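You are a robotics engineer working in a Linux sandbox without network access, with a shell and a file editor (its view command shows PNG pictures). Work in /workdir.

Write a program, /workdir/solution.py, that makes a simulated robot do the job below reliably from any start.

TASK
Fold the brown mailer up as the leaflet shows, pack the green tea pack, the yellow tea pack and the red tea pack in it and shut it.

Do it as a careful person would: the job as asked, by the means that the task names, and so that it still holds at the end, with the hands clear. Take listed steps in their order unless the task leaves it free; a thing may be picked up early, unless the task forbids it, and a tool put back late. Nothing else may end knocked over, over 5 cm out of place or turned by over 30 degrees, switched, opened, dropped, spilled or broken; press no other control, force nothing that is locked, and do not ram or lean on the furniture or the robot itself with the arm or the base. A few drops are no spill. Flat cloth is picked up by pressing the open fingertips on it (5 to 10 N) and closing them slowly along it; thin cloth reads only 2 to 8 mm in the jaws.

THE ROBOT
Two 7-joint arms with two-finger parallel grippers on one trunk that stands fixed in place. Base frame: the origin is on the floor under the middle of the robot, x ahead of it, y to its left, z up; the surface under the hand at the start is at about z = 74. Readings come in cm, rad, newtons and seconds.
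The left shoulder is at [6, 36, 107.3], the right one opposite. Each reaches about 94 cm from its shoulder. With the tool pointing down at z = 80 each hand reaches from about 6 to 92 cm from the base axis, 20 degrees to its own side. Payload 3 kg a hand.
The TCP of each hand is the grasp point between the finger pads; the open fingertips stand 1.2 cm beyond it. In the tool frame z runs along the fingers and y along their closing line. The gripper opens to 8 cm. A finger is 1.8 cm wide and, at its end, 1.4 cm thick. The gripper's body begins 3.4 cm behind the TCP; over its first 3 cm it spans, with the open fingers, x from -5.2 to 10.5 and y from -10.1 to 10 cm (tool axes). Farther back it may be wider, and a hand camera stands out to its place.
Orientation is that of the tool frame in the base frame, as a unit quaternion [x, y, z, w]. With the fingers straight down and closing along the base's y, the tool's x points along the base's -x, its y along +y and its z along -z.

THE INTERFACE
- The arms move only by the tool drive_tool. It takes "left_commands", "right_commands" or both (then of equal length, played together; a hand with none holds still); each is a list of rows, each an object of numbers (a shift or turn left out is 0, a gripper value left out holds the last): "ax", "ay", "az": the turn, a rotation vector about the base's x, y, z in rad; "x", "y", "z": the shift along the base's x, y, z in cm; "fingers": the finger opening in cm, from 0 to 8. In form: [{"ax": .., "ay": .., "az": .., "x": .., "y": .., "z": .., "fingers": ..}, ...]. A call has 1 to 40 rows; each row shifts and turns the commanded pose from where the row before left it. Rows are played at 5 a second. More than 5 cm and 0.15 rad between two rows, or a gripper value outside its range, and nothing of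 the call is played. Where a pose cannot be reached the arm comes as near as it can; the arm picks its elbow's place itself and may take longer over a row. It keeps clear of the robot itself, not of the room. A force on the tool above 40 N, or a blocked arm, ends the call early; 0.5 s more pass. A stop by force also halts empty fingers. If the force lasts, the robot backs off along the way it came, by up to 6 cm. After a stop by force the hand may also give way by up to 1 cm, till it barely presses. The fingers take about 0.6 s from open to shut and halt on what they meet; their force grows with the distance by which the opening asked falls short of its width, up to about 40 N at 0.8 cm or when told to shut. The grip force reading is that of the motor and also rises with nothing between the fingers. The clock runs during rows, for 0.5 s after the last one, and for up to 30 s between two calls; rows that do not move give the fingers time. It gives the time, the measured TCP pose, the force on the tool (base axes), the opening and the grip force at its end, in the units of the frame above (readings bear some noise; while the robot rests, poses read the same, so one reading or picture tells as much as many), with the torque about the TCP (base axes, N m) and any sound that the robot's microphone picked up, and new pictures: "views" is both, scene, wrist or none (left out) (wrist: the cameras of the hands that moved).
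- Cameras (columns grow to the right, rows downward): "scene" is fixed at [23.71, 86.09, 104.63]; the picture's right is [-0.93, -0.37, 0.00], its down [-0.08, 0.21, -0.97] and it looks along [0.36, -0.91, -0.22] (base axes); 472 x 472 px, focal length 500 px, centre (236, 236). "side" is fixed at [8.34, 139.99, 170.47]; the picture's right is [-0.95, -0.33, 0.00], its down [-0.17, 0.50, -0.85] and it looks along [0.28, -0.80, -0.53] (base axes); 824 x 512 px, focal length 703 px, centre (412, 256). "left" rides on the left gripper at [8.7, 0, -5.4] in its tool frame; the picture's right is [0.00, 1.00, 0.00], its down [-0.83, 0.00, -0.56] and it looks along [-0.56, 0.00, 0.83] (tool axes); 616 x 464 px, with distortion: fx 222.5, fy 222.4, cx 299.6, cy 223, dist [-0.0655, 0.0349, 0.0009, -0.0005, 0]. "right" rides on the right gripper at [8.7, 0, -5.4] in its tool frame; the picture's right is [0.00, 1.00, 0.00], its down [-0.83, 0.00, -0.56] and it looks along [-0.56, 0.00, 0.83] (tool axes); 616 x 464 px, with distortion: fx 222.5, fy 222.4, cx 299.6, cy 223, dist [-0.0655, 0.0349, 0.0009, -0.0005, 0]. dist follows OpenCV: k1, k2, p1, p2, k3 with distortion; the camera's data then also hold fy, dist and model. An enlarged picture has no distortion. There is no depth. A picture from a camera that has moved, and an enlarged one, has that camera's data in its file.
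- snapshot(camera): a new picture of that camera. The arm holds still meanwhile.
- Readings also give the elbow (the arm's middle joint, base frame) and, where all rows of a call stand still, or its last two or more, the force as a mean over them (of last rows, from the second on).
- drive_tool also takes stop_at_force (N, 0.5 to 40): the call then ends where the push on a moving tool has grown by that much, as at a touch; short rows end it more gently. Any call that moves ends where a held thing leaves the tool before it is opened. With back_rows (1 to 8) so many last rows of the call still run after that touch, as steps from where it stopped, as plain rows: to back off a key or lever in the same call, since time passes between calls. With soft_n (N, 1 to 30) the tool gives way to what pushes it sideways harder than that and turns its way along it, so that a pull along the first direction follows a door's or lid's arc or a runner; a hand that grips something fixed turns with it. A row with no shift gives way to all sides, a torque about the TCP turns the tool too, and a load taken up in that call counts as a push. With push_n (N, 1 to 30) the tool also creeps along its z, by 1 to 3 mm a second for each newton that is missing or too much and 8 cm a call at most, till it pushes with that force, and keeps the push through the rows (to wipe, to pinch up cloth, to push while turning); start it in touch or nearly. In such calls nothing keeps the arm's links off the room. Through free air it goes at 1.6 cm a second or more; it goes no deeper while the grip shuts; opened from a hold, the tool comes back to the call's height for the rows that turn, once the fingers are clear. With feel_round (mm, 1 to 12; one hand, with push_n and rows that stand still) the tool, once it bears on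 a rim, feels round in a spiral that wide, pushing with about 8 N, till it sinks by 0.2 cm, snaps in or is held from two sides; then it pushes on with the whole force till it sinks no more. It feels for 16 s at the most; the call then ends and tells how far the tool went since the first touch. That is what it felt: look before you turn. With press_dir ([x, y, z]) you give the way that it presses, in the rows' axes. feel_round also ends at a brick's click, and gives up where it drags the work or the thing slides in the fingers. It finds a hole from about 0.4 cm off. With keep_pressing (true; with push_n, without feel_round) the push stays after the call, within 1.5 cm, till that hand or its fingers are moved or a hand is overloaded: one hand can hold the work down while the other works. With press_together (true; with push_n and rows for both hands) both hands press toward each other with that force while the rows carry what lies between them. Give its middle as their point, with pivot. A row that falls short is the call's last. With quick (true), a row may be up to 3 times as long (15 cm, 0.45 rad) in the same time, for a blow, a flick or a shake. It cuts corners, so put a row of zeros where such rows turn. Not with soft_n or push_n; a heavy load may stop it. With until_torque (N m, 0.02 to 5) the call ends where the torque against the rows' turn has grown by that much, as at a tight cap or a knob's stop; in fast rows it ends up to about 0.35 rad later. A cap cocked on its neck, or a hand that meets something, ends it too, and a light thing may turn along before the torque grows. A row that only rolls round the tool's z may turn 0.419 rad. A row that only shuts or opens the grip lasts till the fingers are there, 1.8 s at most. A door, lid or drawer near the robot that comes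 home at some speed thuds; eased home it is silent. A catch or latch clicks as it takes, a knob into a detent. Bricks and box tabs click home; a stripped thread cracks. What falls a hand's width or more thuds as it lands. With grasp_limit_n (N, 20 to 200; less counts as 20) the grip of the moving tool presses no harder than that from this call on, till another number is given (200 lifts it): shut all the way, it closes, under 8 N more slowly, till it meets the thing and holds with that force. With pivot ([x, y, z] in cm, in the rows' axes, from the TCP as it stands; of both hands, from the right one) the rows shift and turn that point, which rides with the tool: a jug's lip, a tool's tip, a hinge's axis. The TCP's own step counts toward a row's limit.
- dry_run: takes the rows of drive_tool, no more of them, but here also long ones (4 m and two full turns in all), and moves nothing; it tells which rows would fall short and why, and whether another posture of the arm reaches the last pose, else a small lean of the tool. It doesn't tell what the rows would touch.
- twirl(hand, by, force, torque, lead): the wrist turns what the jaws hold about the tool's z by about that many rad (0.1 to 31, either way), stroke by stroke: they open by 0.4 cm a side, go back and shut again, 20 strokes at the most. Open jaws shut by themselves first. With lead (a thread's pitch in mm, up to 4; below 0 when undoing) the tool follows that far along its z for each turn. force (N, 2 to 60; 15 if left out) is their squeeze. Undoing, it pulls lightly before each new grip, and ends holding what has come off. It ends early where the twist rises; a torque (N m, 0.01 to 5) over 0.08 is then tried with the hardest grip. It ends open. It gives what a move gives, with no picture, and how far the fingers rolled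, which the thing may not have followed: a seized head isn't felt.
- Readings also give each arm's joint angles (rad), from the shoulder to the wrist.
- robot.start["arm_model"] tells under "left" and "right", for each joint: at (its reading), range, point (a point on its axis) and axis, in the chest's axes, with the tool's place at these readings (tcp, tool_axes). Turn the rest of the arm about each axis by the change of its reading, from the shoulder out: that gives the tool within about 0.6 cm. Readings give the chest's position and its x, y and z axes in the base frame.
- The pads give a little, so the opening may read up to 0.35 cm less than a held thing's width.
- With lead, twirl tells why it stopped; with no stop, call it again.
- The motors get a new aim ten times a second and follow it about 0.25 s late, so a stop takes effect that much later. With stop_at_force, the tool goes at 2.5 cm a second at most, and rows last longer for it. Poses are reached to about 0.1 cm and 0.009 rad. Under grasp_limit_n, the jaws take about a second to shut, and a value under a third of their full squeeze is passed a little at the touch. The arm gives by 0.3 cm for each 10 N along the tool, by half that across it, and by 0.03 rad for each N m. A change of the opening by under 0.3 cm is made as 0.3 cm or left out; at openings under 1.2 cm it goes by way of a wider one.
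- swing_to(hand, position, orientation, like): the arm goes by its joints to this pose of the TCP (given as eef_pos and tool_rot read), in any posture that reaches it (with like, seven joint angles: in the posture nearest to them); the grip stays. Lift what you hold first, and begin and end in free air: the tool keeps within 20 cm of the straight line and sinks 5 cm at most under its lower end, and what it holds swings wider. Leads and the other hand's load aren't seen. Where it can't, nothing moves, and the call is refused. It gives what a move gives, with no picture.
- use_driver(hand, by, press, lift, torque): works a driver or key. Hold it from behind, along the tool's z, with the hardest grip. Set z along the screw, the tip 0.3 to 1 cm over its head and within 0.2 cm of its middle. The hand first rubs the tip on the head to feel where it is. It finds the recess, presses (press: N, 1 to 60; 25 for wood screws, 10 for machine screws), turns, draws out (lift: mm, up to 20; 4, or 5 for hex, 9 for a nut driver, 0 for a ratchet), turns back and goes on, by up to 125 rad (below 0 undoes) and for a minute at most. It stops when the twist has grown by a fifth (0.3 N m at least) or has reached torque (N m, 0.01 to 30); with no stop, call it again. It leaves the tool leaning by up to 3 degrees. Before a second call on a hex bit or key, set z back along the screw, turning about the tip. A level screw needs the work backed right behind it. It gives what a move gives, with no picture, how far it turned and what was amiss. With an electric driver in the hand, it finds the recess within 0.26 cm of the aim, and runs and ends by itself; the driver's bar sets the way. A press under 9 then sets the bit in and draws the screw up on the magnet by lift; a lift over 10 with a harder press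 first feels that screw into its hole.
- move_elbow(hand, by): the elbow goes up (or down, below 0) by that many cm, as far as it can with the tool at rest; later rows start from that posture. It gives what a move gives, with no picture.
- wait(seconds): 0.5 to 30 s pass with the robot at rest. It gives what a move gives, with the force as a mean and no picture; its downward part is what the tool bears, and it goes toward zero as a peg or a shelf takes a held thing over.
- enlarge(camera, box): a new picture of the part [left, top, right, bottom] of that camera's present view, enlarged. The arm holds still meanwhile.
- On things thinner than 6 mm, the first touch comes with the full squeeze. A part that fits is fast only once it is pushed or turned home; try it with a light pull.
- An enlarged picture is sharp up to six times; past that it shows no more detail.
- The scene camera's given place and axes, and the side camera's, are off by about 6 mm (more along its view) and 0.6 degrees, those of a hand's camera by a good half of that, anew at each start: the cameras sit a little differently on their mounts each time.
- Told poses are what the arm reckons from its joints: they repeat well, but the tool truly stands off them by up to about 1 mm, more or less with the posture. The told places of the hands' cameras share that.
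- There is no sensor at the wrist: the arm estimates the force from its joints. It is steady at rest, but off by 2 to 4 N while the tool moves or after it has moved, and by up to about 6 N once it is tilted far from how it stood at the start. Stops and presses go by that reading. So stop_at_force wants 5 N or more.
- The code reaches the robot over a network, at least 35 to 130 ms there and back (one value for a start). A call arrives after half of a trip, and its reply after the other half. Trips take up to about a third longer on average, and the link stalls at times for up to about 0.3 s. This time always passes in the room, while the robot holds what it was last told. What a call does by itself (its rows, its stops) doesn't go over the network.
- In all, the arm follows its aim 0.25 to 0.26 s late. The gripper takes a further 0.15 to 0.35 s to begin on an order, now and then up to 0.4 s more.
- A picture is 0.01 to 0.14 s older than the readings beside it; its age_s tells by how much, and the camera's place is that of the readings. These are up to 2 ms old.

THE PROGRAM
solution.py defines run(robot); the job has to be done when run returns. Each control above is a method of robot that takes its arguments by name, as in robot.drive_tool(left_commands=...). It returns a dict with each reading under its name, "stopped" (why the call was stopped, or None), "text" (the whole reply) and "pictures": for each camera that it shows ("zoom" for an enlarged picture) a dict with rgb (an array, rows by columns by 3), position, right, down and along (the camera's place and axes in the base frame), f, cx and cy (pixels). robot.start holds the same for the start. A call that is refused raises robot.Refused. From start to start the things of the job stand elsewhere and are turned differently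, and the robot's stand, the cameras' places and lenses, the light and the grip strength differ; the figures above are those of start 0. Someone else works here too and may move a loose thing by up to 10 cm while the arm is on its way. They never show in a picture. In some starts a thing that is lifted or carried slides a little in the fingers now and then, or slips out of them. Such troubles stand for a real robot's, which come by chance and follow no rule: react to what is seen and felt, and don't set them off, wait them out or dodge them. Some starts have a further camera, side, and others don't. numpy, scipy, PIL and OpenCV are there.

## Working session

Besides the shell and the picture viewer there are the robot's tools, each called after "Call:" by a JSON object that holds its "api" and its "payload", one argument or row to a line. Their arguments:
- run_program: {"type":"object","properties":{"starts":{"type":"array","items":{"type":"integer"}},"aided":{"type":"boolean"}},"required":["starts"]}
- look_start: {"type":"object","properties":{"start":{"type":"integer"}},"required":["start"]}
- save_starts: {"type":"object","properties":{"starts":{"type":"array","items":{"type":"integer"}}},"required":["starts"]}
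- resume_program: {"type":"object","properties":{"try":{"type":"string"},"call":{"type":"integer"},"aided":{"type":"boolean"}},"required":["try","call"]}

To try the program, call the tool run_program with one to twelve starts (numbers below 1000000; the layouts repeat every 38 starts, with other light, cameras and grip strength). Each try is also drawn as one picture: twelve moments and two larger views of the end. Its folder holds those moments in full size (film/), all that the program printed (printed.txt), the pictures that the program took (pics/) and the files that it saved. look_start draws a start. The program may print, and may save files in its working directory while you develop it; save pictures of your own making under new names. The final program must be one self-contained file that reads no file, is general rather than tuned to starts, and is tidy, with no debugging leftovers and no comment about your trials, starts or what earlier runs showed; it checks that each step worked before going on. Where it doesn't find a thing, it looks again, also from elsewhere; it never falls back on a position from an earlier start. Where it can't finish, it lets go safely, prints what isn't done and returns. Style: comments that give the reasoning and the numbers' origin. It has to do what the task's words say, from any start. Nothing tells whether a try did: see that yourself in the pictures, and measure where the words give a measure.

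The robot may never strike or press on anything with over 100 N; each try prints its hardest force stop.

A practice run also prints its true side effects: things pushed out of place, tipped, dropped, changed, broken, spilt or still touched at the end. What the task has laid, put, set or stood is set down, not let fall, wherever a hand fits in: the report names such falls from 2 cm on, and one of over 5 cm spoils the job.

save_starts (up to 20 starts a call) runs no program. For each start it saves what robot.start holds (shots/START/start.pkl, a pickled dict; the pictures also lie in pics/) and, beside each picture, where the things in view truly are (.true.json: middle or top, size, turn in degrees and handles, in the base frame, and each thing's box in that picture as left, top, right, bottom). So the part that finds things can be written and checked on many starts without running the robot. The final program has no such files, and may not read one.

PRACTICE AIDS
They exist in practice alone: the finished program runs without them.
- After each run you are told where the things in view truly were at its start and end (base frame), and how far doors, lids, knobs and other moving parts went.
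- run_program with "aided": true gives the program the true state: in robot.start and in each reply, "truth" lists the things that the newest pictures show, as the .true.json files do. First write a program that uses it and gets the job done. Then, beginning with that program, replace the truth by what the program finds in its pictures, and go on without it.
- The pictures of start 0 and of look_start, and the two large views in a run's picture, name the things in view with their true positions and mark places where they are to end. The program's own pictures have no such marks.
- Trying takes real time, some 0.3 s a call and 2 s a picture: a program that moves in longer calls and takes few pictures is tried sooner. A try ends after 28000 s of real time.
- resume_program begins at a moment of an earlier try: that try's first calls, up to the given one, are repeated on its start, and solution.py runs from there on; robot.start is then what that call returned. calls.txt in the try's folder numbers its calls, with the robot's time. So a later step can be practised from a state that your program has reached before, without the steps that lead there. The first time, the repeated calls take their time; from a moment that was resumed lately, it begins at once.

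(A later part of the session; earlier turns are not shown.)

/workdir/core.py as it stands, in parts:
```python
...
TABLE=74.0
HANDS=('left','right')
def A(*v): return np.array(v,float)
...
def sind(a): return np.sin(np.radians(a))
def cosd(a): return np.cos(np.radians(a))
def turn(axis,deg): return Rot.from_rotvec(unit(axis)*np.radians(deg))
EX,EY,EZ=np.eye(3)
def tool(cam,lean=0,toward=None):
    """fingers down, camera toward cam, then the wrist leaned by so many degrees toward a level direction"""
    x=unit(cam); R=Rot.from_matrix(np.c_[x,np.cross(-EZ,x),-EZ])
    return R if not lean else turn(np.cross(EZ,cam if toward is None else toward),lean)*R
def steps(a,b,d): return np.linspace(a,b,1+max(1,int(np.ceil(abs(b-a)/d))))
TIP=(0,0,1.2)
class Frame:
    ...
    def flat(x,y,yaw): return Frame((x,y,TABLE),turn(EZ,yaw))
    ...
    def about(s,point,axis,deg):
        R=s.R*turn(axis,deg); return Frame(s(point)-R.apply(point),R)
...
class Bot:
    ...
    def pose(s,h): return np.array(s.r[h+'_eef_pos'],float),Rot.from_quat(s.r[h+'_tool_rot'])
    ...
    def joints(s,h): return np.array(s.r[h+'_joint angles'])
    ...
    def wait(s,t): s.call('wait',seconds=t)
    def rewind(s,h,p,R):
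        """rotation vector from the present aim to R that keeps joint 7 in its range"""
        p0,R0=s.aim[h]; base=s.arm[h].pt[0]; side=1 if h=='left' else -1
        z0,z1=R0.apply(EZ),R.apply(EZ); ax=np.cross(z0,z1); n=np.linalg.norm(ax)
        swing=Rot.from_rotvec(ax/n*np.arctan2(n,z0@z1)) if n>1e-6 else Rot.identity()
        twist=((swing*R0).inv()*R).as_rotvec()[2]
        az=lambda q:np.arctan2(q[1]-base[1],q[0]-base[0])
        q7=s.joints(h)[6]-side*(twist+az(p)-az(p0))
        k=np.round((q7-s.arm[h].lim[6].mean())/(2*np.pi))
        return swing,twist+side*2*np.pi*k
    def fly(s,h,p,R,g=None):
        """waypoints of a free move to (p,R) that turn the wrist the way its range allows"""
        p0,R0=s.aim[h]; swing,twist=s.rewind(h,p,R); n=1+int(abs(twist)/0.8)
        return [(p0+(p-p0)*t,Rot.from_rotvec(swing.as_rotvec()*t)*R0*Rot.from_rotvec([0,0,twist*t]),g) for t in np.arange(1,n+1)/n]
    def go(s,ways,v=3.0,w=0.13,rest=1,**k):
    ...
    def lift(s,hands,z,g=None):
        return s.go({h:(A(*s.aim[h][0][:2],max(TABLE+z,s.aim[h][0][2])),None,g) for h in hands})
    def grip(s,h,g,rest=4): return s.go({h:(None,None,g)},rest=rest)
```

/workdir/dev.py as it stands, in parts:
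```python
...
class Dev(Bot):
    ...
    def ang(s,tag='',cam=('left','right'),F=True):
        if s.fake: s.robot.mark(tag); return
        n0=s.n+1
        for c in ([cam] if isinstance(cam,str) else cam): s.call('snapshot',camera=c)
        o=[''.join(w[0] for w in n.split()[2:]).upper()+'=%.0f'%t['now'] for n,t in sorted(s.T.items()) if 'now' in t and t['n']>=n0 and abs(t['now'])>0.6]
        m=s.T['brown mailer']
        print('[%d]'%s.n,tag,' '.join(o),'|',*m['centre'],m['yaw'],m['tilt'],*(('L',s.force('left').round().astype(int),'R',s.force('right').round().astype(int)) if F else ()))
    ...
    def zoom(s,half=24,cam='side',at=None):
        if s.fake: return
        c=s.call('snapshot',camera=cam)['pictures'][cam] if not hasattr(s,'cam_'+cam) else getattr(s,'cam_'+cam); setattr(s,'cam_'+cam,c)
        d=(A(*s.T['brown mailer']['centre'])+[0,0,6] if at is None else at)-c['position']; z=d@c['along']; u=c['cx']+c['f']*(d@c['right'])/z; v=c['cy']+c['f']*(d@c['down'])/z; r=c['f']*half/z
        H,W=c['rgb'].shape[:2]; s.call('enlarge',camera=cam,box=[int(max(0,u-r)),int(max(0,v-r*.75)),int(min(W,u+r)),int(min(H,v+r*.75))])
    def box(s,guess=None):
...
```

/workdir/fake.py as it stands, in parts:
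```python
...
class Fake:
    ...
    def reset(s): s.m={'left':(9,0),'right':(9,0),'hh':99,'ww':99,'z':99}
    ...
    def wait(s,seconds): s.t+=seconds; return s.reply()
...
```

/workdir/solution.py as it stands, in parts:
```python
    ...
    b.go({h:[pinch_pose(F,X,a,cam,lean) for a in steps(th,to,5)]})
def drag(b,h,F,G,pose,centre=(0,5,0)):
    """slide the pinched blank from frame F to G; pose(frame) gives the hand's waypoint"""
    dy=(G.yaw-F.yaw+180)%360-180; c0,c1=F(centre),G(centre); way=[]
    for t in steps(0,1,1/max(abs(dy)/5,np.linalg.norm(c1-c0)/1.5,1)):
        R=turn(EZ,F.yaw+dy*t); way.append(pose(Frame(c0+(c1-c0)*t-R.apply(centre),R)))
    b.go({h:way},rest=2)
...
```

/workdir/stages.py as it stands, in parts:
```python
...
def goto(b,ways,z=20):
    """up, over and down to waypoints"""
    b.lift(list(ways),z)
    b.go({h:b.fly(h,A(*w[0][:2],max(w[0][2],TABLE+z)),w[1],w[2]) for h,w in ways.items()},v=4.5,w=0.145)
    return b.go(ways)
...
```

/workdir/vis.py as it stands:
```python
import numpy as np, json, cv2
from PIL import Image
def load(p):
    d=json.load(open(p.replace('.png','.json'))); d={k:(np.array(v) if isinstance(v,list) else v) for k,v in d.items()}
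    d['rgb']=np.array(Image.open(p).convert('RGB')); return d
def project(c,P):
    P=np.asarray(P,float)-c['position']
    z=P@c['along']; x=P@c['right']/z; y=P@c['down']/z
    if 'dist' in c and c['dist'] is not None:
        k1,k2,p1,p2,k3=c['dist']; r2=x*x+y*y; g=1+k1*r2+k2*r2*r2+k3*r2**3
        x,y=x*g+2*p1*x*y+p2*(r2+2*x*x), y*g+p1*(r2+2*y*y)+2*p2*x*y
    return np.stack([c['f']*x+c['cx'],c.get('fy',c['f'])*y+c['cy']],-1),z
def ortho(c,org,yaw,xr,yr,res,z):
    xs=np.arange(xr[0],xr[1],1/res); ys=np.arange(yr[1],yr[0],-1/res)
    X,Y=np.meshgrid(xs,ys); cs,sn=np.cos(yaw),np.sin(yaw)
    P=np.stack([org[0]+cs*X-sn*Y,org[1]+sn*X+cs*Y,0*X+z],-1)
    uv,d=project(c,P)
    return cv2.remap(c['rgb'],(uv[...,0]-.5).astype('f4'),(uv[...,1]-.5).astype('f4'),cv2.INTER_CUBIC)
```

```bash
cd /workdir && cat > e.py <<'EOF'
def side(R,d,r):
    """offset of the fingertip's edge that faces direction d, r from the closing centre"""
    return (0,r*np.sign(R.apply(EY)@d),1.2)
def edge_lift(b,h,F,hinge,out,L,cam,end,lean,depth,marks=(),sq=0.25):
    hinge=A(*hinge,0); out=A(*out,0); off=side(tool(cam),-out,1.35)
    def at(r,z,l=-2): return F.at(hinge+out*r+EZ*z,tool(cam,l,out),off,0)
    goto(b,{h:at(L+0.6,1.0)},10)
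    b.go({h:at(L+0.6,-0.1)},v=0.3,rest=2)
    dz=b.pose(h)[0][2]-at(L+0.6,0)[0][2]-0.02
    b.go({h:at(L+.6,dz+0.1)}); b.go({h:at(L+.5,dz)},rest=2); e=b.pose(h)[0][2]-at(L+0.6,dz+.02)[0][2]
    b.go({h:at(L-sq,dz)},v=0.1,rest=1); b.ang('edge h%.2f'%e,h)
    def arc(a):
        r=L-sq-0.08*min(L*sind(min(a,90)),3)-np.interp(a,*depth)
        return at(r*cosd(a)+np.interp(a,[20,90],[0,.15]),dz+(r+sq*(1-min(a/40,1)))*sind(a),np.interp(a,*lean))
    a0=0
    for a1 in (*marks,end):
        b.go({h:[arc(a) for a in steps(a0,a1,np.degrees(0.4/L))[1:]]}); b.ang('lift %d'%a1,h); a0=a1
def run(robot):
    b=Dev(robot); F=b.box()
    H=tool(EY,24); low=(0.8,0,1.2)
    goto(b,{'left':F.at((-1,0,1.5),H,low,8)},12)
    b.go({'left':F.at((-1,0,-0.05),H,low)},v=0.4,rest=2); b.ang('hold','left')
    edge_lift(b,'right',F,(4.5,-5.91),(0,-1),5.79,EX,98,([15,70],[-2,20]),([40,90],[0,0.6]),(8,25,60),0.3)
    b.wait(5); b.zoom()
EOF
./mk; python fake.py 59 -10 -91; python - <<'EOF'
import json,glob
for n in range(38):
    T={t['name']:t for t in json.load(open(glob.glob('/workdir/shots/%d/pics/*scene*.true.json'%n)[0]))['things']}
    m=T.get('brown mailer'); print(n,m and (*m['centre'][:2],m['yaw']),end=' | ')
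EOF
```

```text
hold           L 0.56 j2 R 9.00 j0 hand-hand 18.7 wrists 34 body-z 1.0 t=10
edge h-0.02    L 9.00 j0 R 0.33 j4 hand-hand 0.7 wrists 15 body-z 4.2 t=21
lift 8         L 9.00 j0 R 0.57 j4 hand-hand 0.7 wrists 15 body-z 4.4 t=22
lift 25        L 9.00 j0 R 0.54 j4 hand-hand 0.5 wrists 15 body-z 5.3 t=24
lift 60        L 9.00 j0 R 0.51 j4 hand-hand 0.7 wrists 14 body-z 5.5 t=26
lift 98        L 9.00 j0 R 0.48 j6 hand-hand -0.8 wrists 12 body-z 4.9 t=29
0 (56.0, -0.2, -36.0) | 1 (47.0, -4.7, -88.0) | 2 (57.8, -6.8, -73.0) | 3 (47.5, 0.8, -92.0) | 4 (59.9, 8.0, 1.0) | 5 (60.8, 0.4, 155.0) | 6 (49.6, 1.2, -103.0) | 7 (56.6, 20.5, -152.0) | 8 (42.9, 9.9, -97.0) | 9 (64.7, 7.1, 121.0) | 10 (59.4, -14.4, -26.0) | 11 (58.1, 1.6, 131.0) | 12 (61.3, 7.0, -63.0) | 13 (58.1, -1.9, -85.0) | 14 (48.5, 5.3, -79.0) | 15 (47.0, -11.9, -61.0) | 16 (58.0, -5.7, 42.0) | 17 (50.2, 6.8, -86.0) | 18 (55.4, -2.9, -88.0) | 19 (55.9, 17.3, -164.0) | 20 (55.3, 1.6, -79.0) | 21 (50.9, 2.2, -85.0) | 22 (51.4, -3.3, -96.0) | 23 (54.0, 4.5, -132.0) | 24 (56.9, -5.8, -62.0) | 25 (67.9, 4.2, 43.0) | 26 (59.0, -10.0, -91.0) | 27 (53.3, 11.5, -120.0) | 28 (60.8, 5.2, -23.0) | 29 (60.2, 1.4, 112.0) | 30 (44.1, 17.7, -100.0) | 31 (62.2, -10.1, 31.0) | 32 (56.7, 4.8, -106.0) | 33 (61.2, 8.3, -178.0) | 34 (62.2, 1.7, -171.0) | 35 (63.3, -0.2, 64.0) | 36 (62.9, -0.9, -33.0) | 37 (50.9, 3.3, -103.0) | 
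```

```bash
cd /workdir && sed -i 's/EX,98,/EX,65,/; s/(8,25,60),0.3/(8,25),0.3/; s/b.wait(5); b.zoom()//' e.py && ./mk; python fake.py 47.5 0.8 -92;  python fake.py 57.8 -6.8 -73
```

```text
hold           L 0.81 j4 R 9.00 j0 hand-hand 99.0 wrists 99 body-z 1.0 t=10
edge h-0.02    L 9.00 j0 R 0.24 j4 hand-hand 0.7 wrists 15 body-z 4.2 t=21
lift 8         L 9.00 j0 R 0.50 j4 hand-hand 0.7 wrists 15 body-z 4.4 t=22
lift 25        L 9.00 j0 R 0.49 j4 hand-hand 0.5 wrists 15 body-z 5.3 t=24
lift 65        L 9.00 j0 R 0.48 j4 hand-hand 0.7 wrists 14 body-z 5.2 t=27
hold           L 0.71 j2 R 9.00 j0 hand-hand 21.2 wrists 37 body-z 1.0 t=9
edge h-0.02    L 9.00 j0 R 0.34 j4 hand-hand 0.7 wrists 15 body-z 4.2 t=21
lift 8         L 9.00 j0 R 0.59 j4 hand-hand 0.7 wrists 15 body-z 4.4 t=22
lift 25        L 9.00 j0 R 0.56 j4 hand-hand 0.5 wrists 15 body-z 5.3 t=24
lift 65        L 9.00 j0 R 0.44 j6 hand-hand 0.7 wrists 14 body-z 5.2 t=27
```

Call:
{"api": "run_program", "payload": {
  "starts": [3,2],
  "aided": true
}}

```text
start 3: the program ran to its end; ended at 37 s after 21 calls; force stops 0; side effects: parcel is still touched; picture: runs/030_start3/film.png
truly, at the start (base frame, cm): brown mailer middle [47.5, 0.8, 74.1], turned -92.0 degrees; green tea pack middle [53.7, 28.7, 75.5], turned -91.0 degrees; brown mailer inside top [47.9, 0.8, 74.3], turned -92.0 degrees; yellow tea pack middle [42.1, -27.5, 75.5], turned 102.0 degrees; red tea pack middle [55.7, -27.3, 75.5], turned -172.0 degrees; brown mailer left back ear middle [56.6, 12.6, 74.1], turned to 0.0 degrees (shut 90.0, open 0.0); brown mailer left lid wing middle [65.5, 11.0, 74.1], turned to 0.0 degrees (shut 90.0, open 0.0); brown mailer left inner wall middle [48.2, 20.0, 74.1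], turned to 0.0 degrees (shut 90.0, open 0.0); brown mailer left wall top middle [48.1, 16.8, 74.1], turned to 0.0 degrees (shut 90.0, open 0.0); brown mailer left outer wall middle [48.0, 13.6, 74.1], turned to -0.0 degrees (shut 90.0, open 0.0); brown mailer right inner wall middle [46.7, -18.3, 74.1], turned to 0.0 degrees (shut 90.0, open 0.0); brown mailer right wall top middle [46.9, -15.2, 74.1], turned to 0.0 degrees (shut 90.0, open 0.0); brown mailer right back ear middle [55.7, -11.6, 74.1], turned to 0.0 degrees (shut 90.0, open 0.0); brown mailer right outer wall middle [47.0, -11.9, 74.1], turned to -0.0 degrees (shut 90.0, open 0.0); brown mailer back wall middle [56.3, 0.5, 74.1], turned to -0.0 degrees (shut 90.0, open 0.0); brown mailer right lid wing middle [64.6, -10.7, 74.1], turned to 0.0 degrees (shut 90.0, open 0.0)
truly, at the end (base frame, cm): brown mailer middle [47.5, 0.8, 74.1], turned -92.0 degrees; green tea pack middle [53.7, 28.7, 75.5], turned -91.0 degrees; brown mailer inside top [47.9, 0.8, 74.3], turned -92.0 degrees; yellow tea pack middle [42.1, -27.5, 75.5], turned 102.0 degrees; red tea pack middle [55.7, -27.3, 75.5], turned -172.0 degrees; brown mailer front wall middle [38.8, 1.1, 74.1], turned to 0.0 degrees (shut 90.0, open 0.0); brown mailer back wall middle [56.3, 0.4, 74.1], turned to 0.0 degrees (shut 90.0, open 0.0); brown mailer left outer wall middle [48.0, 13.5, 74.1], turned to 0.0 degrees (shut 90.0, open 0.0); brown mailer right outer wall middle [47.0, -11.9, 74.1], turned to 0.0 degrees (shut 90.0, open 0.0); brown mailer left front ear middle [39.4, 13.2, 74.2], turned to 0.0 degrees (shut 90.0, open 0.0); brown mailer left back ear middle [56.7, 12.5, 74.1], turned to 0.0 degrees (shut 90.0, open 0.0);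 brown mailer left wall top middle [48.2, 16.8, 74.2], turned to -0.0 degrees (shut 90.0, open 0.0); brown mailer right front ear middle [38.4, -11.0, 74.2], turned to 0.0 degrees (shut 90.0, open 0.0); brown mailer right back ear middle [55.7, -11.6, 74.2], turned to 0.0 degrees (shut 90.0, open 0.0); brown mailer right wall top middle [46.9, -15.2, 74.2], turned to -0.0 degrees (shut 90.0, open 0.0); brown mailer lid middle [65.0, 0.1, 74.2], turned to -0.0 degrees (shut 90.0, open 0.0)
truly, parts that move: brown mailer left back ear turns from 90 (shut) to 0 (open) degrees: 0 at the start, 0 to 0 on the way, 0 at the end; brown mailer left lid wing turns from 90 (shut) to 0 (open) degrees: 0 at the start, 0 to 0 on the way, 0 at the end; brown mailer left inner wall turns from 90 (shut) to 0 (open) degrees: 0 at the start, 0 to 0 on the way, 0 at the end; brown mailer left wall top turns from 90 (shut) to 0 (open) degrees: 0 at the start, 0 to 0 on the way, -0 at the end; brown mailer left outer wall turns from 90 (shut) to 0 (open) degrees: -0 at the start, -0 to -0 on the way, 0 at the end; brown mailer right inner wall turns from 90 (shut) to 0 (open) degrees: 0 at the start, 0 to 0 on the way, 0 at the end; brown mailer right wall top turns from 90 (shut) to 0 (open) degrees: 0 at the start, 0 to 0 on the way, -0 at the end; brown mailer right back ear turns from 90 (shut) to 0 (open) degrees: 0 at the start, 0 to 0 on the way, 0 at the end
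[6] hold  | 47.5 0.8 74.1 -92.0 0 L [-6  1 15] R [-2  0  0]
  !! 8 ['right hand out of reach, approached as far as the arm can: row 11 (row 11: the arm would meet the other arm; short by 1.9 cm and 0.087 rad)']
  !! 9 ['right hand out of reach, approached as far as the arm can: row 1 (row 1: the arm would meet the other arm; short by 2.5 cm and 0.052 rad)']
[15] edge h11.05  | 47.5 0.8 74.1 -92.0 0 L [-5  0 14] R [-2  0  1]
[17] lift 8  | 47.5 0.8 74.1 -92.0 0 L [-5  0 14] R [-1  0  0]
[19] lift 25  | 47.5 0.8 74.1 -92.0 0 L [-5  0 15] R [-2 -1  0]
[21] lift 65  | 47.5 0.8 74.1 -92.0 0 L [-5  0 14] R [-2  0  0]

start 2: the program ran to its end; ended at 29 s after 20 calls; force stops 0; side effects: parcel is still touched; picture: runs/030_start2/film.png
truly, at the start (base frame, cm): brown mailer middle [57.8, -6.8, 74.1], turned -73.0 degrees; green tea pack middle [75.3, 31.0, 75.5], turned -166.0 degrees; brown mailer inside top [58.2, -6.7, 74.3], turned -73.0 degrees; yellow tea pack middle [55.8, -36.3, 75.5], turned -166.0 degrees; red tea pack middle [66.4, -42.2, 75.5], turned -144.0 degrees; brown mailer left wall top middle [53.2, 8.5, 74.1], turned to 0.0 degrees (shut 90.0, open 0.0); brown mailer left inner wall middle [52.3, 11.5, 74.1], turned to 0.0 degrees (shut 90.0, open 0.0); brown mailer left outer wall middle [54.1, 5.4, 74.1], turned to -0.0 degrees (shut 90.0, open 0.0); brown mailer left front ear middle [46.0, 2.3, 74.1], turned to -0.0 degrees (shut 90.0, open 0.0); brown mailer left back ear middle [62.6, 7.2, 74.1], turned to 0.0 degrees (shut 90.0, open 0.0); brown mailer front wall middle [49.4, -9.4, 74.1], turned to 0.0 degrees (shut 90.0, open 0.0); brown mailer back wall middle [66.2, -4.3, 74.1], turned to -0.0 degrees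 (shut 90.0, open 0.0); brown mailer left lid wing middle [71.5, 8.6, 74.1], turned to 0.0 degrees (shut 90.0, open 0.0); brown mailer right front ear middle [52.9, -20.9, 74.1], turned to -0.0 degrees (shut 90.0, open 0.0); brown mailer lid middle [74.5, -1.8, 74.1], turned to -0.0 degrees (shut 90.0, open 0.0); brown mailer right inner wall middle [63.3, -25.2, 74.1], turned to 0.0 degrees (shut 90.0, open 0.0)
truly, at the end (base frame, cm): brown mailer middle [58.1, -6.8, 74.1], turned -73.0 degrees; green tea pack middle [75.3, 31.0, 75.5], turned -166.0 degrees; brown mailer inside top [58.4, -6.7, 74.3], turned -73.0 degrees; yellow tea pack middle [55.8, -36.3, 75.5], turned -166.0 degrees; red tea pack middle [66.4, -42.2, 75.5], turned -144.0 degrees; brown mailer front wall middle [49.7, -9.4, 74.2], turned to 0.0 degrees (shut 90.0, open 0.0); brown mailer right front ear middle [53.3, -20.9, 74.2], turned to 0.0 degrees (shut 90.0, open 0.0); brown mailer back wall middle [66.5, -4.2, 74.1], turned to 0.0 degrees (shut 90.0, open 0.0); brown mailer left outer wall middle [54.3, 5.4, 74.2], turned to 0.0 degrees (shut 90.0, open 0.0); brown mailer right outer wall middle [61.8, -19.0, 74.1], turned to 0.0 degrees (shut 90.0, open 0.0); brown mailer left front ear middle [46.2, 2.2, 74.2], turned to 0.0 degrees (shut 90.0, open 0.0); brown mailer left back ear middle [62.8, 7.3, 74.2], turned to 0.0 degrees (shut 90.0, open 0.0); brown mailer left wall top middle [53.4, 8.5, 74.2], turned to -0.0 degrees (shut 90.0, open 0.0); brown mailer right back ear middle [69.9, -15.8, 74.2], turned to 0.0 degrees (shut 90.0, open 0.0); brown mailer right wall top middle [62.8, -22.1, 74.2], turned to -0.0 degrees (shut 90.0, open 0.0); brown mailer lid middle [74.7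, -1.7, 74.2], turned to -0.0 degrees (shut 90.0, open 0.0)
truly, parts that move: brown mailer left wall top turns from 90 (shut) to 0 (open) degrees: 0 at the start, 0 to 0 on the way, -0 at the end; brown mailer left inner wall turns from 90 (shut) to 0 (open) degrees: 0 at the start, 0 to 0 on the way, 0 at the end; brown mailer left outer wall turns from 90 (shut) to 0 (open) degrees: -0 at the start, -0 to -0 on the way, 0 at the end; brown mailer left front ear turns from 90 (shut) to 0 (open) degrees: -0 at the start, -0 to -0 on the way, 0 at the end; brown mailer left back ear turns from 90 (shut) to 0 (open) degrees: 0 at the start, 0 to 0 on the way, 0 at the end; brown mailer front wall turns from 90 (shut) to 0 (open) degrees: 0 at the start, 0 to 6.1 on the way, 0 at the end; brown mailer back wall turns from 90 (shut) to 0 (open) degrees: -0 at the start, -0 to -0 on the way, 0 at the end; brown mailer left lid wing turns from 90 (shut) to 0 (open) degrees: 0 at the start, 0 to 0 on the way, 0 at the end
[6] hold  | 57.8 -6.9 74.1 -73.0 0 L [-2 -1 10] R [ 0 -1  1]
[14] edge h0.06  | 57.9 -6.8 74.1 -73.0 0 L [ 0  0 10] R [-4 -2  1]
[16] lift 8 FW=6 | 58.0 -6.8 74.1 -73.0 0 L [ 1  1 10] R [-2 -3 -2]
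[18] lift 25  | 58.1 -6.8 74.1 -73.0 0 L [2 1 9] R [ 1  1 -3]
[20] lift 65  | 58.1 -6.8 74.1 -73.0 0 L [ 2  1 10] R [0 1 1]
```

```bash
cd /workdir
cat > stages.py <<'EOF'
HY=5.91; HX=9.83; EAR=9.48; T2=0.15
def hand(s): return 'right' if s>0 else 'left'
def home(h): return A(48,34 if h=='left' else -34,98)
def wall_point(sy,th,X,r,out=0.0):
    """point r up the front (sy=-1) or back wall, out cm outside its mid-plane"""
    return A(X,sy*(HY+r*cosd(th)+out*sind(th)),T2+r*sind(th)-out*cosd(th))
def edge_of(R,d,r):
    """tool point of the fingertip edge that lies r from the closing centre toward d"""
    return (0,r*np.sign(R.apply(EY)@d),1.2)
def goto(b,ways,z=14,via=None):
    """up, over and down to the waypoints; a wrist that must turn far does so at its home"""
    b.lift(list(ways),z); W={}
    for h,(p,R,g) in ways.items():
        top=A(p[0],p[1],max(p[2],TABLE+z)); W[h]=[]
        if abs(b.rewind(h,top,R)[1])>0.5 if via is None else via:
            keep=b.aim[h]; b.aim[h]=(home(h),keep[1]); W[h]=[(home(h),keep[1])]+b.fly(h,home(h),R,g,keep[0])+[(top,R,g)]; b.aim[h]=keep
        else: W[h]=b.fly(h,top,R,g)
    n=max(map(len,W.values())); b.go({h:w[:1]*(n-len(w))+w for h,w in W.items()},v=4.8,w=0.148)
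    return b.go(ways)
def park(b,hands,z=20):
    b.lift(hands,z); b.go({h:(home(h),None) for h in hands},v=4.8)
    b.go({h:b.fly(h,home(h),tool(-EX),8) for h in hands},w=0.148)
def hold_pose(F,X,Y,cam,z): return F.at((X,Y,z),tool(cam),TIP,8)
def press(b,h,F,X,Y,cam): b.go({h:hold_pose(F,X,Y,cam,0.02)},v=0.4,rest=2)
class Flap:
    """a finger's back at the free edge of a flap that lies flat"""
    def __init__(s,F,hinge,out,L,cam):
        s.F=F; s.hinge=A(*hinge,0); s.out=A(*out,0); s.L=L; s.cam=cam; s.dz=0
    def at(s,r,z,lean=-2,g=0):
        return s.F.at(s.hinge+s.out*r+EZ*(z+s.dz),tool(s.cam,lean,s.out),edge_of(tool(s.cam),-s.out,1.35+g/2),g)
    def arc(s,a,r,lean,g=0): return s.at(r*cosd(a)+T2*sind(a),T2+r*sind(a)-T2*cosd(a),lean,g)
    def ready(s): return s.at(s.L+0.7,1.0)
def edge_lift(b,h,f,up,gain=0.08):
    b.go({h:f.at(f.L+0.7,-0.1)},v=0.3,rest=2)
    f.dz+=b.pose(h)[0][2]-f.at(0,0)[0][2]-0.03
    b.go({h:f.at(f.L+0.7,0.1)}); b.go({h:f.at(f.L+0.6,0)})
    b.go({h:f.at(f.L-0.25,0)},v=0.12); b.ang('edge',h)
    b.go({h:[f.at(np.sqrt(f.L**2-z*z)-0.25-gain*min(z,3),z) for z in steps(0,up,0.4)[1:]]}); b.ang('lifted',h)
def first_ear(b,F,s,hp,cam):
    hh=HANDS[hp=='left']; f=Flap(F,(s*EAR,-8.3),(s,0),5.47,cam*EY)
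    goto(b,{hh:hold_pose(F,-6.5*s,-3.3,-s*EX,1.5),hp:f.ready()}); press(b,hh,F,-6.5*s,-3.3,-s*EX)
    edge_lift(b,hp,f,2.5)
    b.go({hp:[f.arc(a,np.interp(a,[32,90],[5.0,4.3]),np.interp(a,[32,90],[-2,10])) for a in steps(32,140,6)]}); b.wait(4); b.ang('ear over',hp)
    b.go({hp:[f.arc(a,4.3,10) for a in steps(140,70,10)]+[f.at(4,8,10)]}); b.lift([hh],8); b.ang('ear rest',hp)
def ear_pose(F,s,th,cam,up=0,g=None):
    """jaws on the standing front ear while the front wall is at angle th"""
    W=F.about((0,-HY,T2),-EX,th)
    R=tool(cam*EY,0 if th<0 else 0)
    return W,R
def drag(b,h,F,G,pose,centre=(0,5,0)):
    """slide the pinched blank from frame F to G; pose(frame) gives the hand's waypoint"""
    dy=(G.yaw-F.yaw+180)%360-180; c0,c1=F(centre),G(centre); way=[]
    for t in steps(0,1,1/max(abs(dy)/5,np.linalg.norm(c1-c0)/1.5,1)):
        R=turn(EZ,F.yaw+dy*t); way.append(pose(Frame(c0+(c1-c0)*t-R.apply(centre),R)))
    b.go({h:way},rest=2)
def ear_grip(F,s,cam,lean,th=0,up=0,g=None):
    """jaws on the standing front ear, leaning to the front, with the front wall at angle th"""
    return F.about((0,-HY,T2),-EX,th).at((s*EAR,-8.6,3.7+up),tool(cam*EY,lean,-EY),(0,0,0.3),g)
def take_ear(b,F,s,cam,lean=0):
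    h=hand(s); goto(b,{h:ear_grip(F,s,cam,lean,up=4,g=7)}); b.go({h:ear_grip(F,s,cam,lean)},v=1.5); b.grip(h,0)
def front_wall(b,F,s,cam):
    h,hh=hand(s),hand(-s); lean=35 if cam<0 else 52
    b.grip(h,3); b.go({h:ear_grip(F,s,cam,lean)}); b.grip(h,0)
    goto(b,{hh:hold_pose(F,-7*s,5,-s*EX,1.5)}); press(b,hh,F,-7*s,5,-s*EX); b.ang('held')
    b.go({h:[ear_grip(F,s,cam,lean,a) for a in steps(0,90,5)]}); b.wait(5); b.ang('front up')
    b.go({h:[ear_grip(F,s,cam,lean,a) for a in steps(90,53,5)]}); b.grip(h,3)
    b.go({h:(b.aim[h][0]+A(0,0,7),None)}); b.lift([hh],8); b.ang('front rest')
def back_wall(b,F,s):
    h,hh=hand(s),hand(-s); f=Flap(F,(0,HY),(0,1),22.39,s*EX)
    goto(b,{hh:hold_pose(F,-19.3*s,0,-s*EX,1.5),h:f.ready()}); press(b,hh,F,-19.3*s,0,-s*EX)
    edge_lift(b,h,f,7.5,0.06); b.wait(4)
    b.go({h:[f.at(f.L+0.8,7.5),f.at(f.L+0.8,1.5,25)]}); b.ang('dropped',h)
    a0=4
    for a1 in(30,60,90,135):
        b.go({h:[f.arc(a,np.interp(a,[4,30,90],[21.3,20.8,20]),np.interp(a,[4,20,90,135],[25,40,40,25])) for a in steps(a0,a1,3)]},v=1.5); b.ang('back %d'%a1); a0=a1
    b.wait(5); b.zoom()
    b.go({h:[f.arc(a,20,30) for a in steps(135,70,5)]+[f.at(14,26,20)]}); b.ang('back rest')
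EOF
python - <<'EOF'
s=open('/workdir/stages.py').read()
i=s.index('def ear_pose'); j=s.index('def drag'); open('/workdir/stages.py','w').write(s[:i]+s[j:])
s=open('/workdir/core.py').read()
s=s.replace("def rewind(s,h,p,R):","def rewind(s,h,p,R,start=None):").replace("q7=s.joints(h)[6]-side*(twist+az(p)-az(p0))","q7=s.joints(h)[6]-side*(twist+az(p)-az(p0 if start is None else start))")
s=s.replace("def fly(s,h,p,R,g=None):","def fly(s,h,p,R,g=None,start=None):").replace("swing,twist=s.rewind(h,p,R); n=","swing,twist=s.rewind(h,p,R,start); n=")
open('/workdir/core.py','w').write(s)
EOF
cat > e.py <<'EOF'
def run(robot):
    b=Dev(robot); F=b.box(); s=1
    first_ear(b,F,s,'right',-1); park(b,['left']); F=b.box(F)
    take_ear(b,F,s,-1); b.ang('ear taken')
    G=Frame.flat(60,0,-135)
    drag(b,'right',F,G,lambda f:ear_grip(f,s,-1,0)); b.ang('dragged')
    front_wall(b,G,s,-1); G=b.box(G)
    back_wall(b,G,s)
EOF
./mk; python fake.py 59 -10 -91
```

```text
edge           L 0.43 j4 R 0.36 j4 hand-hand 6.9 wrists 23 body-z 4.2 t=16
lifted         L 9.00 j0 R 0.54 j4 hand-hand 6.2 wrists 22 body-z 4.5 t=18
ear over       L 9.00 j0 R 0.53 j4 hand-hand 0.2 wrists 16 body-z 5.4 t=26
ear rest       L 1.01 j2 R 0.50 j4 hand-hand 0.2 wrists 16 body-z 6.0 t=30
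ear taken      L 0.43 j4 R 0.48 j4 hand-hand 7.1 wrists 23 body-z 7.4 t=44
dragged        L 9.00 j0 R 0.58 j4 hand-hand 18.6 wrists 37 body-z 7.4 t=47
held           L 0.43 j4 R 0.62 j7 hand-hand 4.5 wrists 20 body-z 1.4 t=62
front up       L 9.00 j0 R 0.71 j2 hand-hand 1.2 wrists 16 body-z 1.2 t=71
front rest     L 0.81 j2 R 0.89 j4 hand-hand 1.2 wrists 15 body-z 2.0 t=78
edge           L 0.76 j2 R 0.42 j4 hand-hand 2.2 wrists 16 body-z 4.2 t=94
lifted         L 9.00 j0 R 0.61 j2 hand-hand 15.1 wrists 34 body-z 4.6 t=98
dropped        L 9.00 j0 R -3.55 j2 hand-hand 16.5 wrists 36 body-z 0.7 t=104
back 30        L 9.00 j0 R -4.38 j2 hand-hand 17.2 wrists 34 body-z 0.7 t=107
back 60        L 9.00 j0 R -16.21 j4 hand-hand 14.6 wrists 26 body-z 7.4 t=110
back 90        L 9.00 j0 R -27.42 j2 hand-hand 11.1 wrists 20 body-z 14.3 t=113
back 135       L 9.00 j0 R -34.48 j2 hand-hand 9.9 wrists 16 body-z 13.6 t=117
back rest      L 9.00 j0 R -33.33 j2 hand-hand 9.9 wrists 16 body-z 12.5 t=126
```

```bash
cd /workdir && cat > scan.py <<'EOF'
import sys,io,contextlib
from fake import *
def trial(fn,box):
    G={}; exec(open('solution.py').read(),G); r=Fake(G['Frame'].flat(*box)); out=[]
    def mark(tag): out.append((tag,dict(r.m))); r.reset()
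    r.mark=mark
    with contextlib.redirect_stdout(io.StringIO()): fn(G,G['Dev'](r),r.box)
    w=lambda k:min(out,key=lambda o:o[1][k])
    return ' '.join('%s %s@%s'%(k,np.round(w(k)[1][k],2 if k in HANDS else 1),w(k)[0]) for k in('left','right','hh','ww','z'))
EOF
cat > t.py <<'EOF'
from scan import *
from multiprocessing import Pool
def f(G,b,F):
    G['take_ear'](b,F,1,-1); G['front_wall'](b,F,1,-1); G['back_wall'](b,F,1)
def g(box): return box,trial(f,box)
for r in Pool(2).map(g,[(x,y,yaw) for yaw in(-150,-165) for x in(46,60) for y in(4,12)]): print(*r)
EOF
time python t.py
```

```text
(46, 4, -150) left [0.43 4.  ]@held right [-2.  7.]@held hh 1.2@front up ww 13.7@front rest z 0.7@back 30
(46, 12, -150) left [0.43 4.  ]@held right [-1.39  7.  ]@held hh 0.7@held ww 12.6@front rest z 0.7@back 30
(60, 4, -150) left [0.43 4.  ]@held right [0.21 7.  ]@held hh -3.1@held ww 7.9@held z 0.7@back 30
(60, 12, -150) left [0.43 4.  ]@held right [0.19 7.  ]@held hh -4.1@held ww 6.2@held z 0.7@back 30
(46, 4, -165) left [0.43 4.  ]@held right [0.18 7.  ]@held hh 1.2@front up ww 11.9@front rest z 0.7@back 30
(46, 12, -165) left [0.43 4.  ]@held right [0.05 7.  ]@held hh -0.0@held ww 10.9@front rest z 0.7@back 30
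(60, 4, -165) left [0.43 4.  ]@held right [0. 7.]@held hh -3.9@held ww 5.9@held z 0.7@back 30
(60, 12, -165) left [0.43 4.  ]@held right [-0.44  7.  ]@held hh -3.9@held ww 5.2@held z 0.7@back 30
real	0m4.422s
user	0m8.576s
sys	0m0.072s
```

```bash
cd /workdir && cat > t.py <<'EOF'
from scan import *
from multiprocessing import Pool
def f(G,b,F):
    G['park'](b,HANDS); b.ang('x'); G['take_ear'](b,F,1,1); G['front_wall'](b,F,1,1); G['back_wall'](b,F,1)
def g(box): return box,trial(f,box)
for r in Pool(2).map(g,[(x,y,yaw) for yaw in(-150,-165) for x in(46,60) for y in(4,12)]): print(*r)
EOF
python t.py; python - <<'EOF'
# table edge vs blank position, from the saved hand pictures
import numpy as np,glob,json,sys
sys.path.insert(0,'/workdir')
from vis import *
o=[]
for n in range(38):
    T={}
    for f in glob.glob('/workdir/shots/%d/pics/*.true.json'%n): T.update({t['name']:t for t in json.load(open(f))['things']})
    c=load(glob.glob('/workdir/shots/%d/pics/*right.png'%n)[0])
    xs=np.arange(20,60,.25); P=np.stack(np.broadcast_arrays(xs[:,None],np.arange(-52,-25,1.)[None],74.),-1)
    uv,d=project(c,P); im=cv2.remap(c['rgb'],uv[...,0].astype('f4'),uv[...,1].astype('f4'),cv2.INTER_LINEAR).mean(-1)
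    g=np.median(im[2:]-im[:-2],1); e=xs[1+g.argmax()]
    m=T['brown mailer']; o.append('%d:e%.0f c%+.0f'%(n,e,m['centre'][0]-e))
print(' '.join(o))
EOF
```

```text
(46, 4, -150) left [0.43 4.  ]@x right [0.35 4.  ]@held hh 1.2@front up ww 13.3@front rest z -0.0@front up
(46, 12, -150) left [0.43 4.  ]@x right [0.38 4.  ]@x hh 1.2@front up ww 12.1@front rest z -0.0@front up
(60, 4, -150) left [0.43 4.  ]@x right [0.38 4.  ]@x hh 1.2@front up ww 11.0@front rest z -0.0@front up
(60, 12, -150) left [0.43 4.  ]@x right [0.38 4.  ]@x hh -1.8@held ww 10.1@front rest z -0.0@front up
(46, 4, -165) left [0.43 4.  ]@x right [0.37 4.  ]@edge hh 1.2@front rest ww 11.0@front rest z -0.0@front up
(46, 12, -165) left [0.43 4.  ]@x right [0.38 4.  ]@x hh 1.2@front rest ww 10.3@front rest z -0.0@front up
(60, 4, -165) left [0.43 4.  ]@x right [0.38 4.  ]@x hh -1.0@held ww 8.6@front rest z -0.0@front up
(60, 12, -165) left [0.43 4.  ]@x right [-54.83   2.  ]@edge hh -3.4@held ww 8.3@front rest z -0.0@front up
0:e40 c+16 1:e30 c+17 2:e45 c+13 3:e40 c+8 4:e54 c+6 5:e43 c+18 6:e36 c+14 7:e51 c+5 8:e45 c-2 9:e39 c+25 10:e40 c+20 11:e51 c+7 12:e20 c+41 13:e45 c+13 14:e42 c+7 15:e35 c+12 16:e40 c+18 17:e47 c+3 18:e46 c+9 19:e45 c+11 20:e45 c+11 21:e38 c+13 22:e40 c+11 23:e34 c+20 24:e40 c+17 25:e50 c+18 26:e50 c+9 27:e55 c-2 28:e40 c+21 29:e40 c+20 30:e20 c+24 31:e40 c+22 32:e46 c+11 33:e34 c+27 34:e45 c+17 35:e40 c+23 36:e41 c+22 37:e35 c+16
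```

```bash
cd /workdir && cat > t.py <<'EOF'
from scan import *
from multiprocessing import Pool
def g(a):
    box,cam=a
    def f(G,b,F):
        G['park'](b,HANDS); b.robot.reset(); G['take_ear'](b,F,1,cam); G['front_wall'](b,F,1,cam)
    return a,trial(f,box)
for r in Pool(2).map(g,[((x,y,yaw),cam) for cam in(-1,1) for yaw in(-105,-120,-135) for x in(46,60) for y in(4,)]): print(*r)
EOF
python t.py
```

```text
((46, 4, -105), -1) left [0.43 4.  ]@held right [0.32 4.  ]@held hh 1.2@front up ww 16.5@front up z 1.2@front up
((60, 4, -105), -1) left [0.43 4.  ]@held right [0.44 4.  ]@held hh 1.2@front up ww 16.5@front up z 1.2@front up
((46, 4, -120), -1) left [0.43 4.  ]@held right [0.32 4.  ]@held hh 1.2@front up ww 16.5@front up z 1.2@front up
((60, 4, -120), -1) left [0.43 4.  ]@held right [0.43 4.  ]@held hh 1.2@front up ww 16.3@front rest z 1.2@front up
((46, 4, -135), -1) left [0.43 4.  ]@held right [0.18 7.  ]@held hh 1.2@front rest ww 15.7@front rest z 1.2@front up
((60, 4, -135), -1) left [0.43 4.  ]@held right [0.43 4.  ]@held hh 1.2@front up ww 14.3@front rest z 1.2@front up
((46, 4, -105), 1) left [0.43 4.  ]@held right [0.32 4.  ]@held hh 1.2@front up ww 16.5@front up z -0.0@front up
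((60, 4, -105), 1) left [0.43 4.  ]@held right [0.43 4.  ]@held hh 1.2@front up ww 16.5@front up z -0.0@front up
((46, 4, -120), 1) left [0.43 4.  ]@held right [0.32 4.  ]@held hh 1.2@front up ww 16.5@front up z -0.0@front up
((60, 4, -120), 1) left [0.43 4.  ]@held right [0.43 4.  ]@held hh 1.2@front up ww 16.2@front rest z -0.0@front up
((46, 4, -135), 1) left [0.43 4.  ]@held right [0.33 4.  ]@held hh 1.2@front rest ww 15.5@front rest z -0.0@front up
((60, 4, -135), 1) left [0.43 4.  ]@held right [0.43 4.  ]@held hh 1.2@front rest ww 13.8@front rest z -0.0@front up
```

```bash
cd /workdir && python - <<'EOF'
s=open('stages.py').read()
s=s.replace("def front_wall(b,F,s,cam):","def front_wall(b,F,G,s,cam):")
s=s.replace("""steps(90,53,5)]}); b.grip(h,3)
    b.go({h:(b.aim[h][0]+A(0,0,7),None)}); b.lift([hh],8); b.ang('front rest')""","""steps(90,53,5)]}); b.lift([hh],14); b.go({hh:(home(hh),None)},v=4.8)
    drag(b,h,F,G,lambda f:ear_grip(f,s,cam,lean,53)); b.grip(h,3); b.lift([h],12); b.ang('front rest')""")
open('stages.py','w').write(s)
EOF
cat > e.py <<'EOF'
def run(robot):
    b=Dev(robot); F=b.box(); s=1
    first_ear(b,F,s,'right',-1); park(b,['left']); F=b.box(F)
    take_ear(b,F,s,-1); b.ang('ear taken')
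    G=Frame.flat(60,0,-115); K=Frame.flat(60,6,-152)
    drag(b,'right',F,G,lambda f:ear_grip(f,s,-1,0)); b.ang('dragged')
    front_wall(b,G,K,s,-1); K=b.box(K)
    back_wall(b,K,s)
EOF
./mk; python fake.py 59 -10 -91
```

```text
edge           L 0.43 j4 R 0.36 j4 hand-hand 6.9 wrists 23 body-z 4.2 t=16
lifted         L 9.00 j0 R 0.54 j4 hand-hand 6.2 wrists 22 body-z 4.5 t=18
ear over       L 9.00 j0 R 0.53 j4 hand-hand 0.2 wrists 16 body-z 5.4 t=26
ear rest       L 1.01 j2 R 0.50 j4 hand-hand 0.2 wrists 16 body-z 6.0 t=30
ear taken      L 0.43 j4 R 0.48 j4 hand-hand 7.1 wrists 23 body-z 7.4 t=44
dragged        L 9.00 j0 R 0.59 j4 hand-hand 99.0 wrists 99 body-z 7.4 t=46
held           L 0.43 j4 R 0.66 j4 hand-hand 4.5 wrists 23 body-z 1.4 t=60
front up       L 9.00 j0 R 0.67 j4 hand-hand 1.2 wrists 17 body-z 1.2 t=70
front rest     L 0.43 j4 R 0.85 j7 hand-hand 1.2 wrists 17 body-z 2.0 t=82
edge           L 0.43 j4 R 0.43 j4 hand-hand 14.6 wrists 31 body-z 4.2 t=98
lifted         L 9.00 j0 R 0.83 j2 hand-hand 15.1 wrists 34 body-z 4.6 t=103
dropped        L 9.00 j0 R 0.72 j2 hand-hand 16.5 wrists 36 body-z 0.7 t=108
back 30        L 9.00 j0 R 0.73 j2 hand-hand 17.2 wrists 34 body-z 0.7 t=111
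back 60        L 9.00 j0 R 0.86 j2 hand-hand 14.6 wrists 29 body-z 7.4 t=114
back 90        L 9.00 j0 R 1.05 j2 hand-hand 11.1 wrists 22 body-z 14.3 t=117
back 135       L 9.00 j0 R 1.07 j2 hand-hand 9.9 wrists 13 body-z 13.6 t=121
back rest      L 9.00 j0 R 1.06 j2 hand-hand 9.9 wrists 13 body-z 12.5 t=130
```

```bash
cd /workdir && sed -i 's/-6.5\*s,-3.3/-6.5*s,-2.3/g' stages.py && ./mk && python fake.py 59 -10 -91 | sed -n 3p
```

```text
ear over       L 9.00 j0 R 0.53 j4 hand-hand 1.2 wrists 16 body-z 5.4 t=26
```

Call:
{"api": "run_program", "payload": {
  "starts": [26],
  "aided": true
}}

```text
start 26: the program ran to its end; ended at 129 s after 86 calls; force stops 0; side effects: parcel left inner is still touched; picture: runs/031_start26/film.png
truly, at the start (base frame, cm): brown mailer middle [59.0, -10.0, 74.1], turned -91.0 degrees; green tea pack middle [79.3, 19.6, 75.5], turned -99.0 degrees; brown mailer inside top [59.4, -10.0, 74.3], turned -91.0 degrees; yellow tea pack middle [70.9, -37.1, 75.5], turned 90.0 degrees; red tea pack middle [87.6, -27.3, 75.5], turned 176.0 degrees; brown mailer left inner wall middle [59.3, 9.1, 74.1], turned to 0.0 degrees (shut 90.0, open 0.0); brown mailer left wall top middle [59.2, 5.9, 74.1], turned to 0.0 degrees (shut 90.0, open 0.0); brown mailer left front ear middle [50.5, 2.2, 74.1], turned to -0.0 degrees (shut 90.0, open 0.0); brown mailer left outer wall middle [59.2, 2.7, 74.1], turned to -0.0 degrees (shut 90.0, open 0.0); brown mailer left back ear middle [67.8, 2.0, 74.1], turned to 0.0 degrees (shut 90.0, open 0.0); brown mailer front wall middle [50.3, -9.9, 74.1], turned to -0.0 degrees (shut 90.0, open 0.0); brown mailer right front ear middle [50.2, -22.0, 74.1], turned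 to -0.0 degrees (shut 90.0, open 0.0); brown mailer right inner wall middle [58.8, -29.2, 74.1], turned to 0.0 degrees (shut 90.0, open 0.0); brown mailer right wall top middle [58.8, -26.0, 74.1], turned to 0.0 degrees (shut 90.0, open 0.0); brown mailer back wall middle [67.8, -10.1, 74.1], turned to -0.0 degrees (shut 90.0, open 0.0); brown mailer left lid wing middle [76.7, 0.6, 74.1], turned to 0.0 degrees (shut 90.0, open 0.0)
truly, at the end (base frame, cm): brown mailer middle [59.9, 6.5, 74.2], turned -152.0 degrees; green tea pack middle [82.4, 20.2, 75.5], turned -93.0 degrees; brown mailer inside top [60.1, 6.2, 74.3], turned -152.0 degrees; yellow tea pack middle [70.9, -37.1, 75.5], turned 90.0 degrees; red tea pack middle [87.6, -27.3, 75.5], turned 176.0 degrees; brown mailer left inner wall middle [76.9, 15.4, 74.1], turned to 0.1 degrees (shut 90.0, open 0.0); brown mailer left wall top middle [74.1, 13.9, 74.1], turned to 0.2 degrees (shut 90.0, open 0.0); brown mailer left outer wall middle [71.2, 12.4, 74.2], turned to -0.3 degrees (shut 90.0, open 0.0); brown mailer left back ear middle [74.6, 4.4, 74.2], turned to 0.8 degrees (shut 90.0, open 0.0); brown mailer left front ear middle [66.7, 19.6, 75.3], turned to 0.0 degrees (shut 90.0, open 0.0); brown mailer left lid wing middle [77.6, -4.0, 74.2], turned to 0.0 degrees (shut 90.0, open 0.0); brown mailer back wall middle [64.0, -1.3, 74.2], turned to -0.3 degrees (shut 90.0, open 0.0); brown mailer front wall middle [55.9, 14.1, 75.3], turned to 23.7 degrees (shut 90.0, open 0.0); brown mailer lid middle [68.0, -8.9, 74.2], turned to 0.4 degrees (shut 90.0, open 0.0); brown mailer right back ear middle [53.2, -6.8, 74.2], turned to 0.2 degrees (shut 90.0, open 0.0); brown mailer right front ear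 middle [47.6, 8.4, 77.6], turned to 77.9 degrees (shut 90.0, open 0.0)
truly, parts that move: brown mailer left inner wall turns from 90 (shut) to 0 (open) degrees: 0 at the start, 0 to 0.1 on the way, 0.1 at the end; brown mailer left wall top turns from 90 (shut) to 0 (open) degrees: 0 at the start, -0.1 to 0.2 on the way, 0.2 at the end; brown mailer left front ear turns from 90 (shut) to 0 (open) degrees: -0 at the start, -0 to 0.1 on the way, 0 at the end; brown mailer left outer wall turns from 90 (shut) to 0 (open) degrees: -0 at the start, -0.3 to 1.6 on the way, -0.3 at the end; brown mailer left back ear turns from 90 (shut) to 0 (open) degrees: 0 at the start, 0 to 0.8 on the way, 0.8 at the end; brown mailer front wall turns from 90 (shut) to 0 (open) degrees: -0 at the start, -0.2 to 50.7 on the way, 23.7 at the end; brown mailer right front ear turns from 90 (shut) to 0 (open) degrees: -0 at the start, -0 to 135.7 on the way, 77.9 at the end; brown mailer right inner wall turns from 90 (shut) to 0 (open) degrees: 0 at the start, 0 to 0 on the way, 0 at the end
[10] edge  | 59.1 -9.8 74.1 -91.0 0 L [1 4 6] R [-2 -5  0]
[12] lifted RFE=26 | 59.1 -9.7 74.1 -92.0 0 L [2 4 6] R [-1 -6  0]
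[15] ear over RFE=136 | 59.2 -9.6 74.1 -92.0 0 L [2 4 6] R [-1 -1  2]
[18] ear rest RFE=78 | 59.2 -9.6 74.2 -92.0 0 L [ 2  4 -1] R [0 0 1]
[29] ear taken RFE=90 | 59.1 -9.5 74.2 -92.0 0 L [3 3 0] R [-1  0  2]
[32] dragged RFE=90 | 60.0 0.1 74.2 -115.0 0 L [3 3 0] R [-1  0  1]
[41] held RFE=90 | 59.9 0.1 74.2 -115.0 0 L [-2  4  4] R [-2  0  1]
  !! 42 ['right hand out of reach, approached as far as the arm can: row 7 (row 7: the arm would meet the other arm; short by 0.4 cm and 0.087 rad)']
[45] front up FW=23 RFE=90 | 59.9 0.1 74.2 -115.0 0 L [0 3 4] R [-4  1  0]
  !! 46 ['right hand out of reach, approached as far as the arm can: row 1 (row 1: the arm would meet the other arm; short by 0.6 cm and 0.122 rad)']
[53] front rest FW=24 RFE=78 | 60.0 6.1 74.2 -152.0 0 L [4 2 0] R [ 1  1 -1]
[63] edge FW=24 | 60.0 6.3 74.1 -152.0 0 L [2 3 3] R [ 1 -4  1]
[65] lifted BW=10 FW=24 LBE=1 LOW=2 L=10 TF=3 | 59.9 6.6 74.4 -152.0 2 L [1 4 6] R [ 0 -4 -1]
[68] dropped FW=24 LBE=1 TF=1 | 59.9 6.5 74.2 -152.0 0 L [1 3 6] R [0 0 0]
[71] back 30 FW=24 LBE=1 TF=1 | 59.9 6.5 74.2 -152.0 0 L [2 2 5] R [ 1  1 -1]
[74] back 60 FW=24 LBE=1 TF=1 | 59.9 6.5 74.2 -152.0 0 L [2 3 6] R [ 2  0 -1]
[77] back 90 FW=24 LBE=1 | 59.9 6.5 74.2 -152.0 0 L [1 3 6] R [ 3 -1  0]
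  !! 78 ['right hand out of reach, approached as far as the arm can: row 3 (row 3: the arm would meet the other arm; short by 0.4 cm and 0.0 rad)']
[80] back 135 FW=24 LBE=1 RFE=78 | 59.9 6.5 74.2 -152.0 0 L [1 3 6] R [2 0 0]
  !! 84 ['right hand out of reach, approached as far as the arm can: row 1 (row 1: the arm would meet the other arm; short by 2.7 cm and 0.035 rad)']
[86] back rest FW=24 LBE=1 RFE=78 | 59.9 6.5 74.2 -152.0 0 L [2 3 6] R [2 0 0]
```

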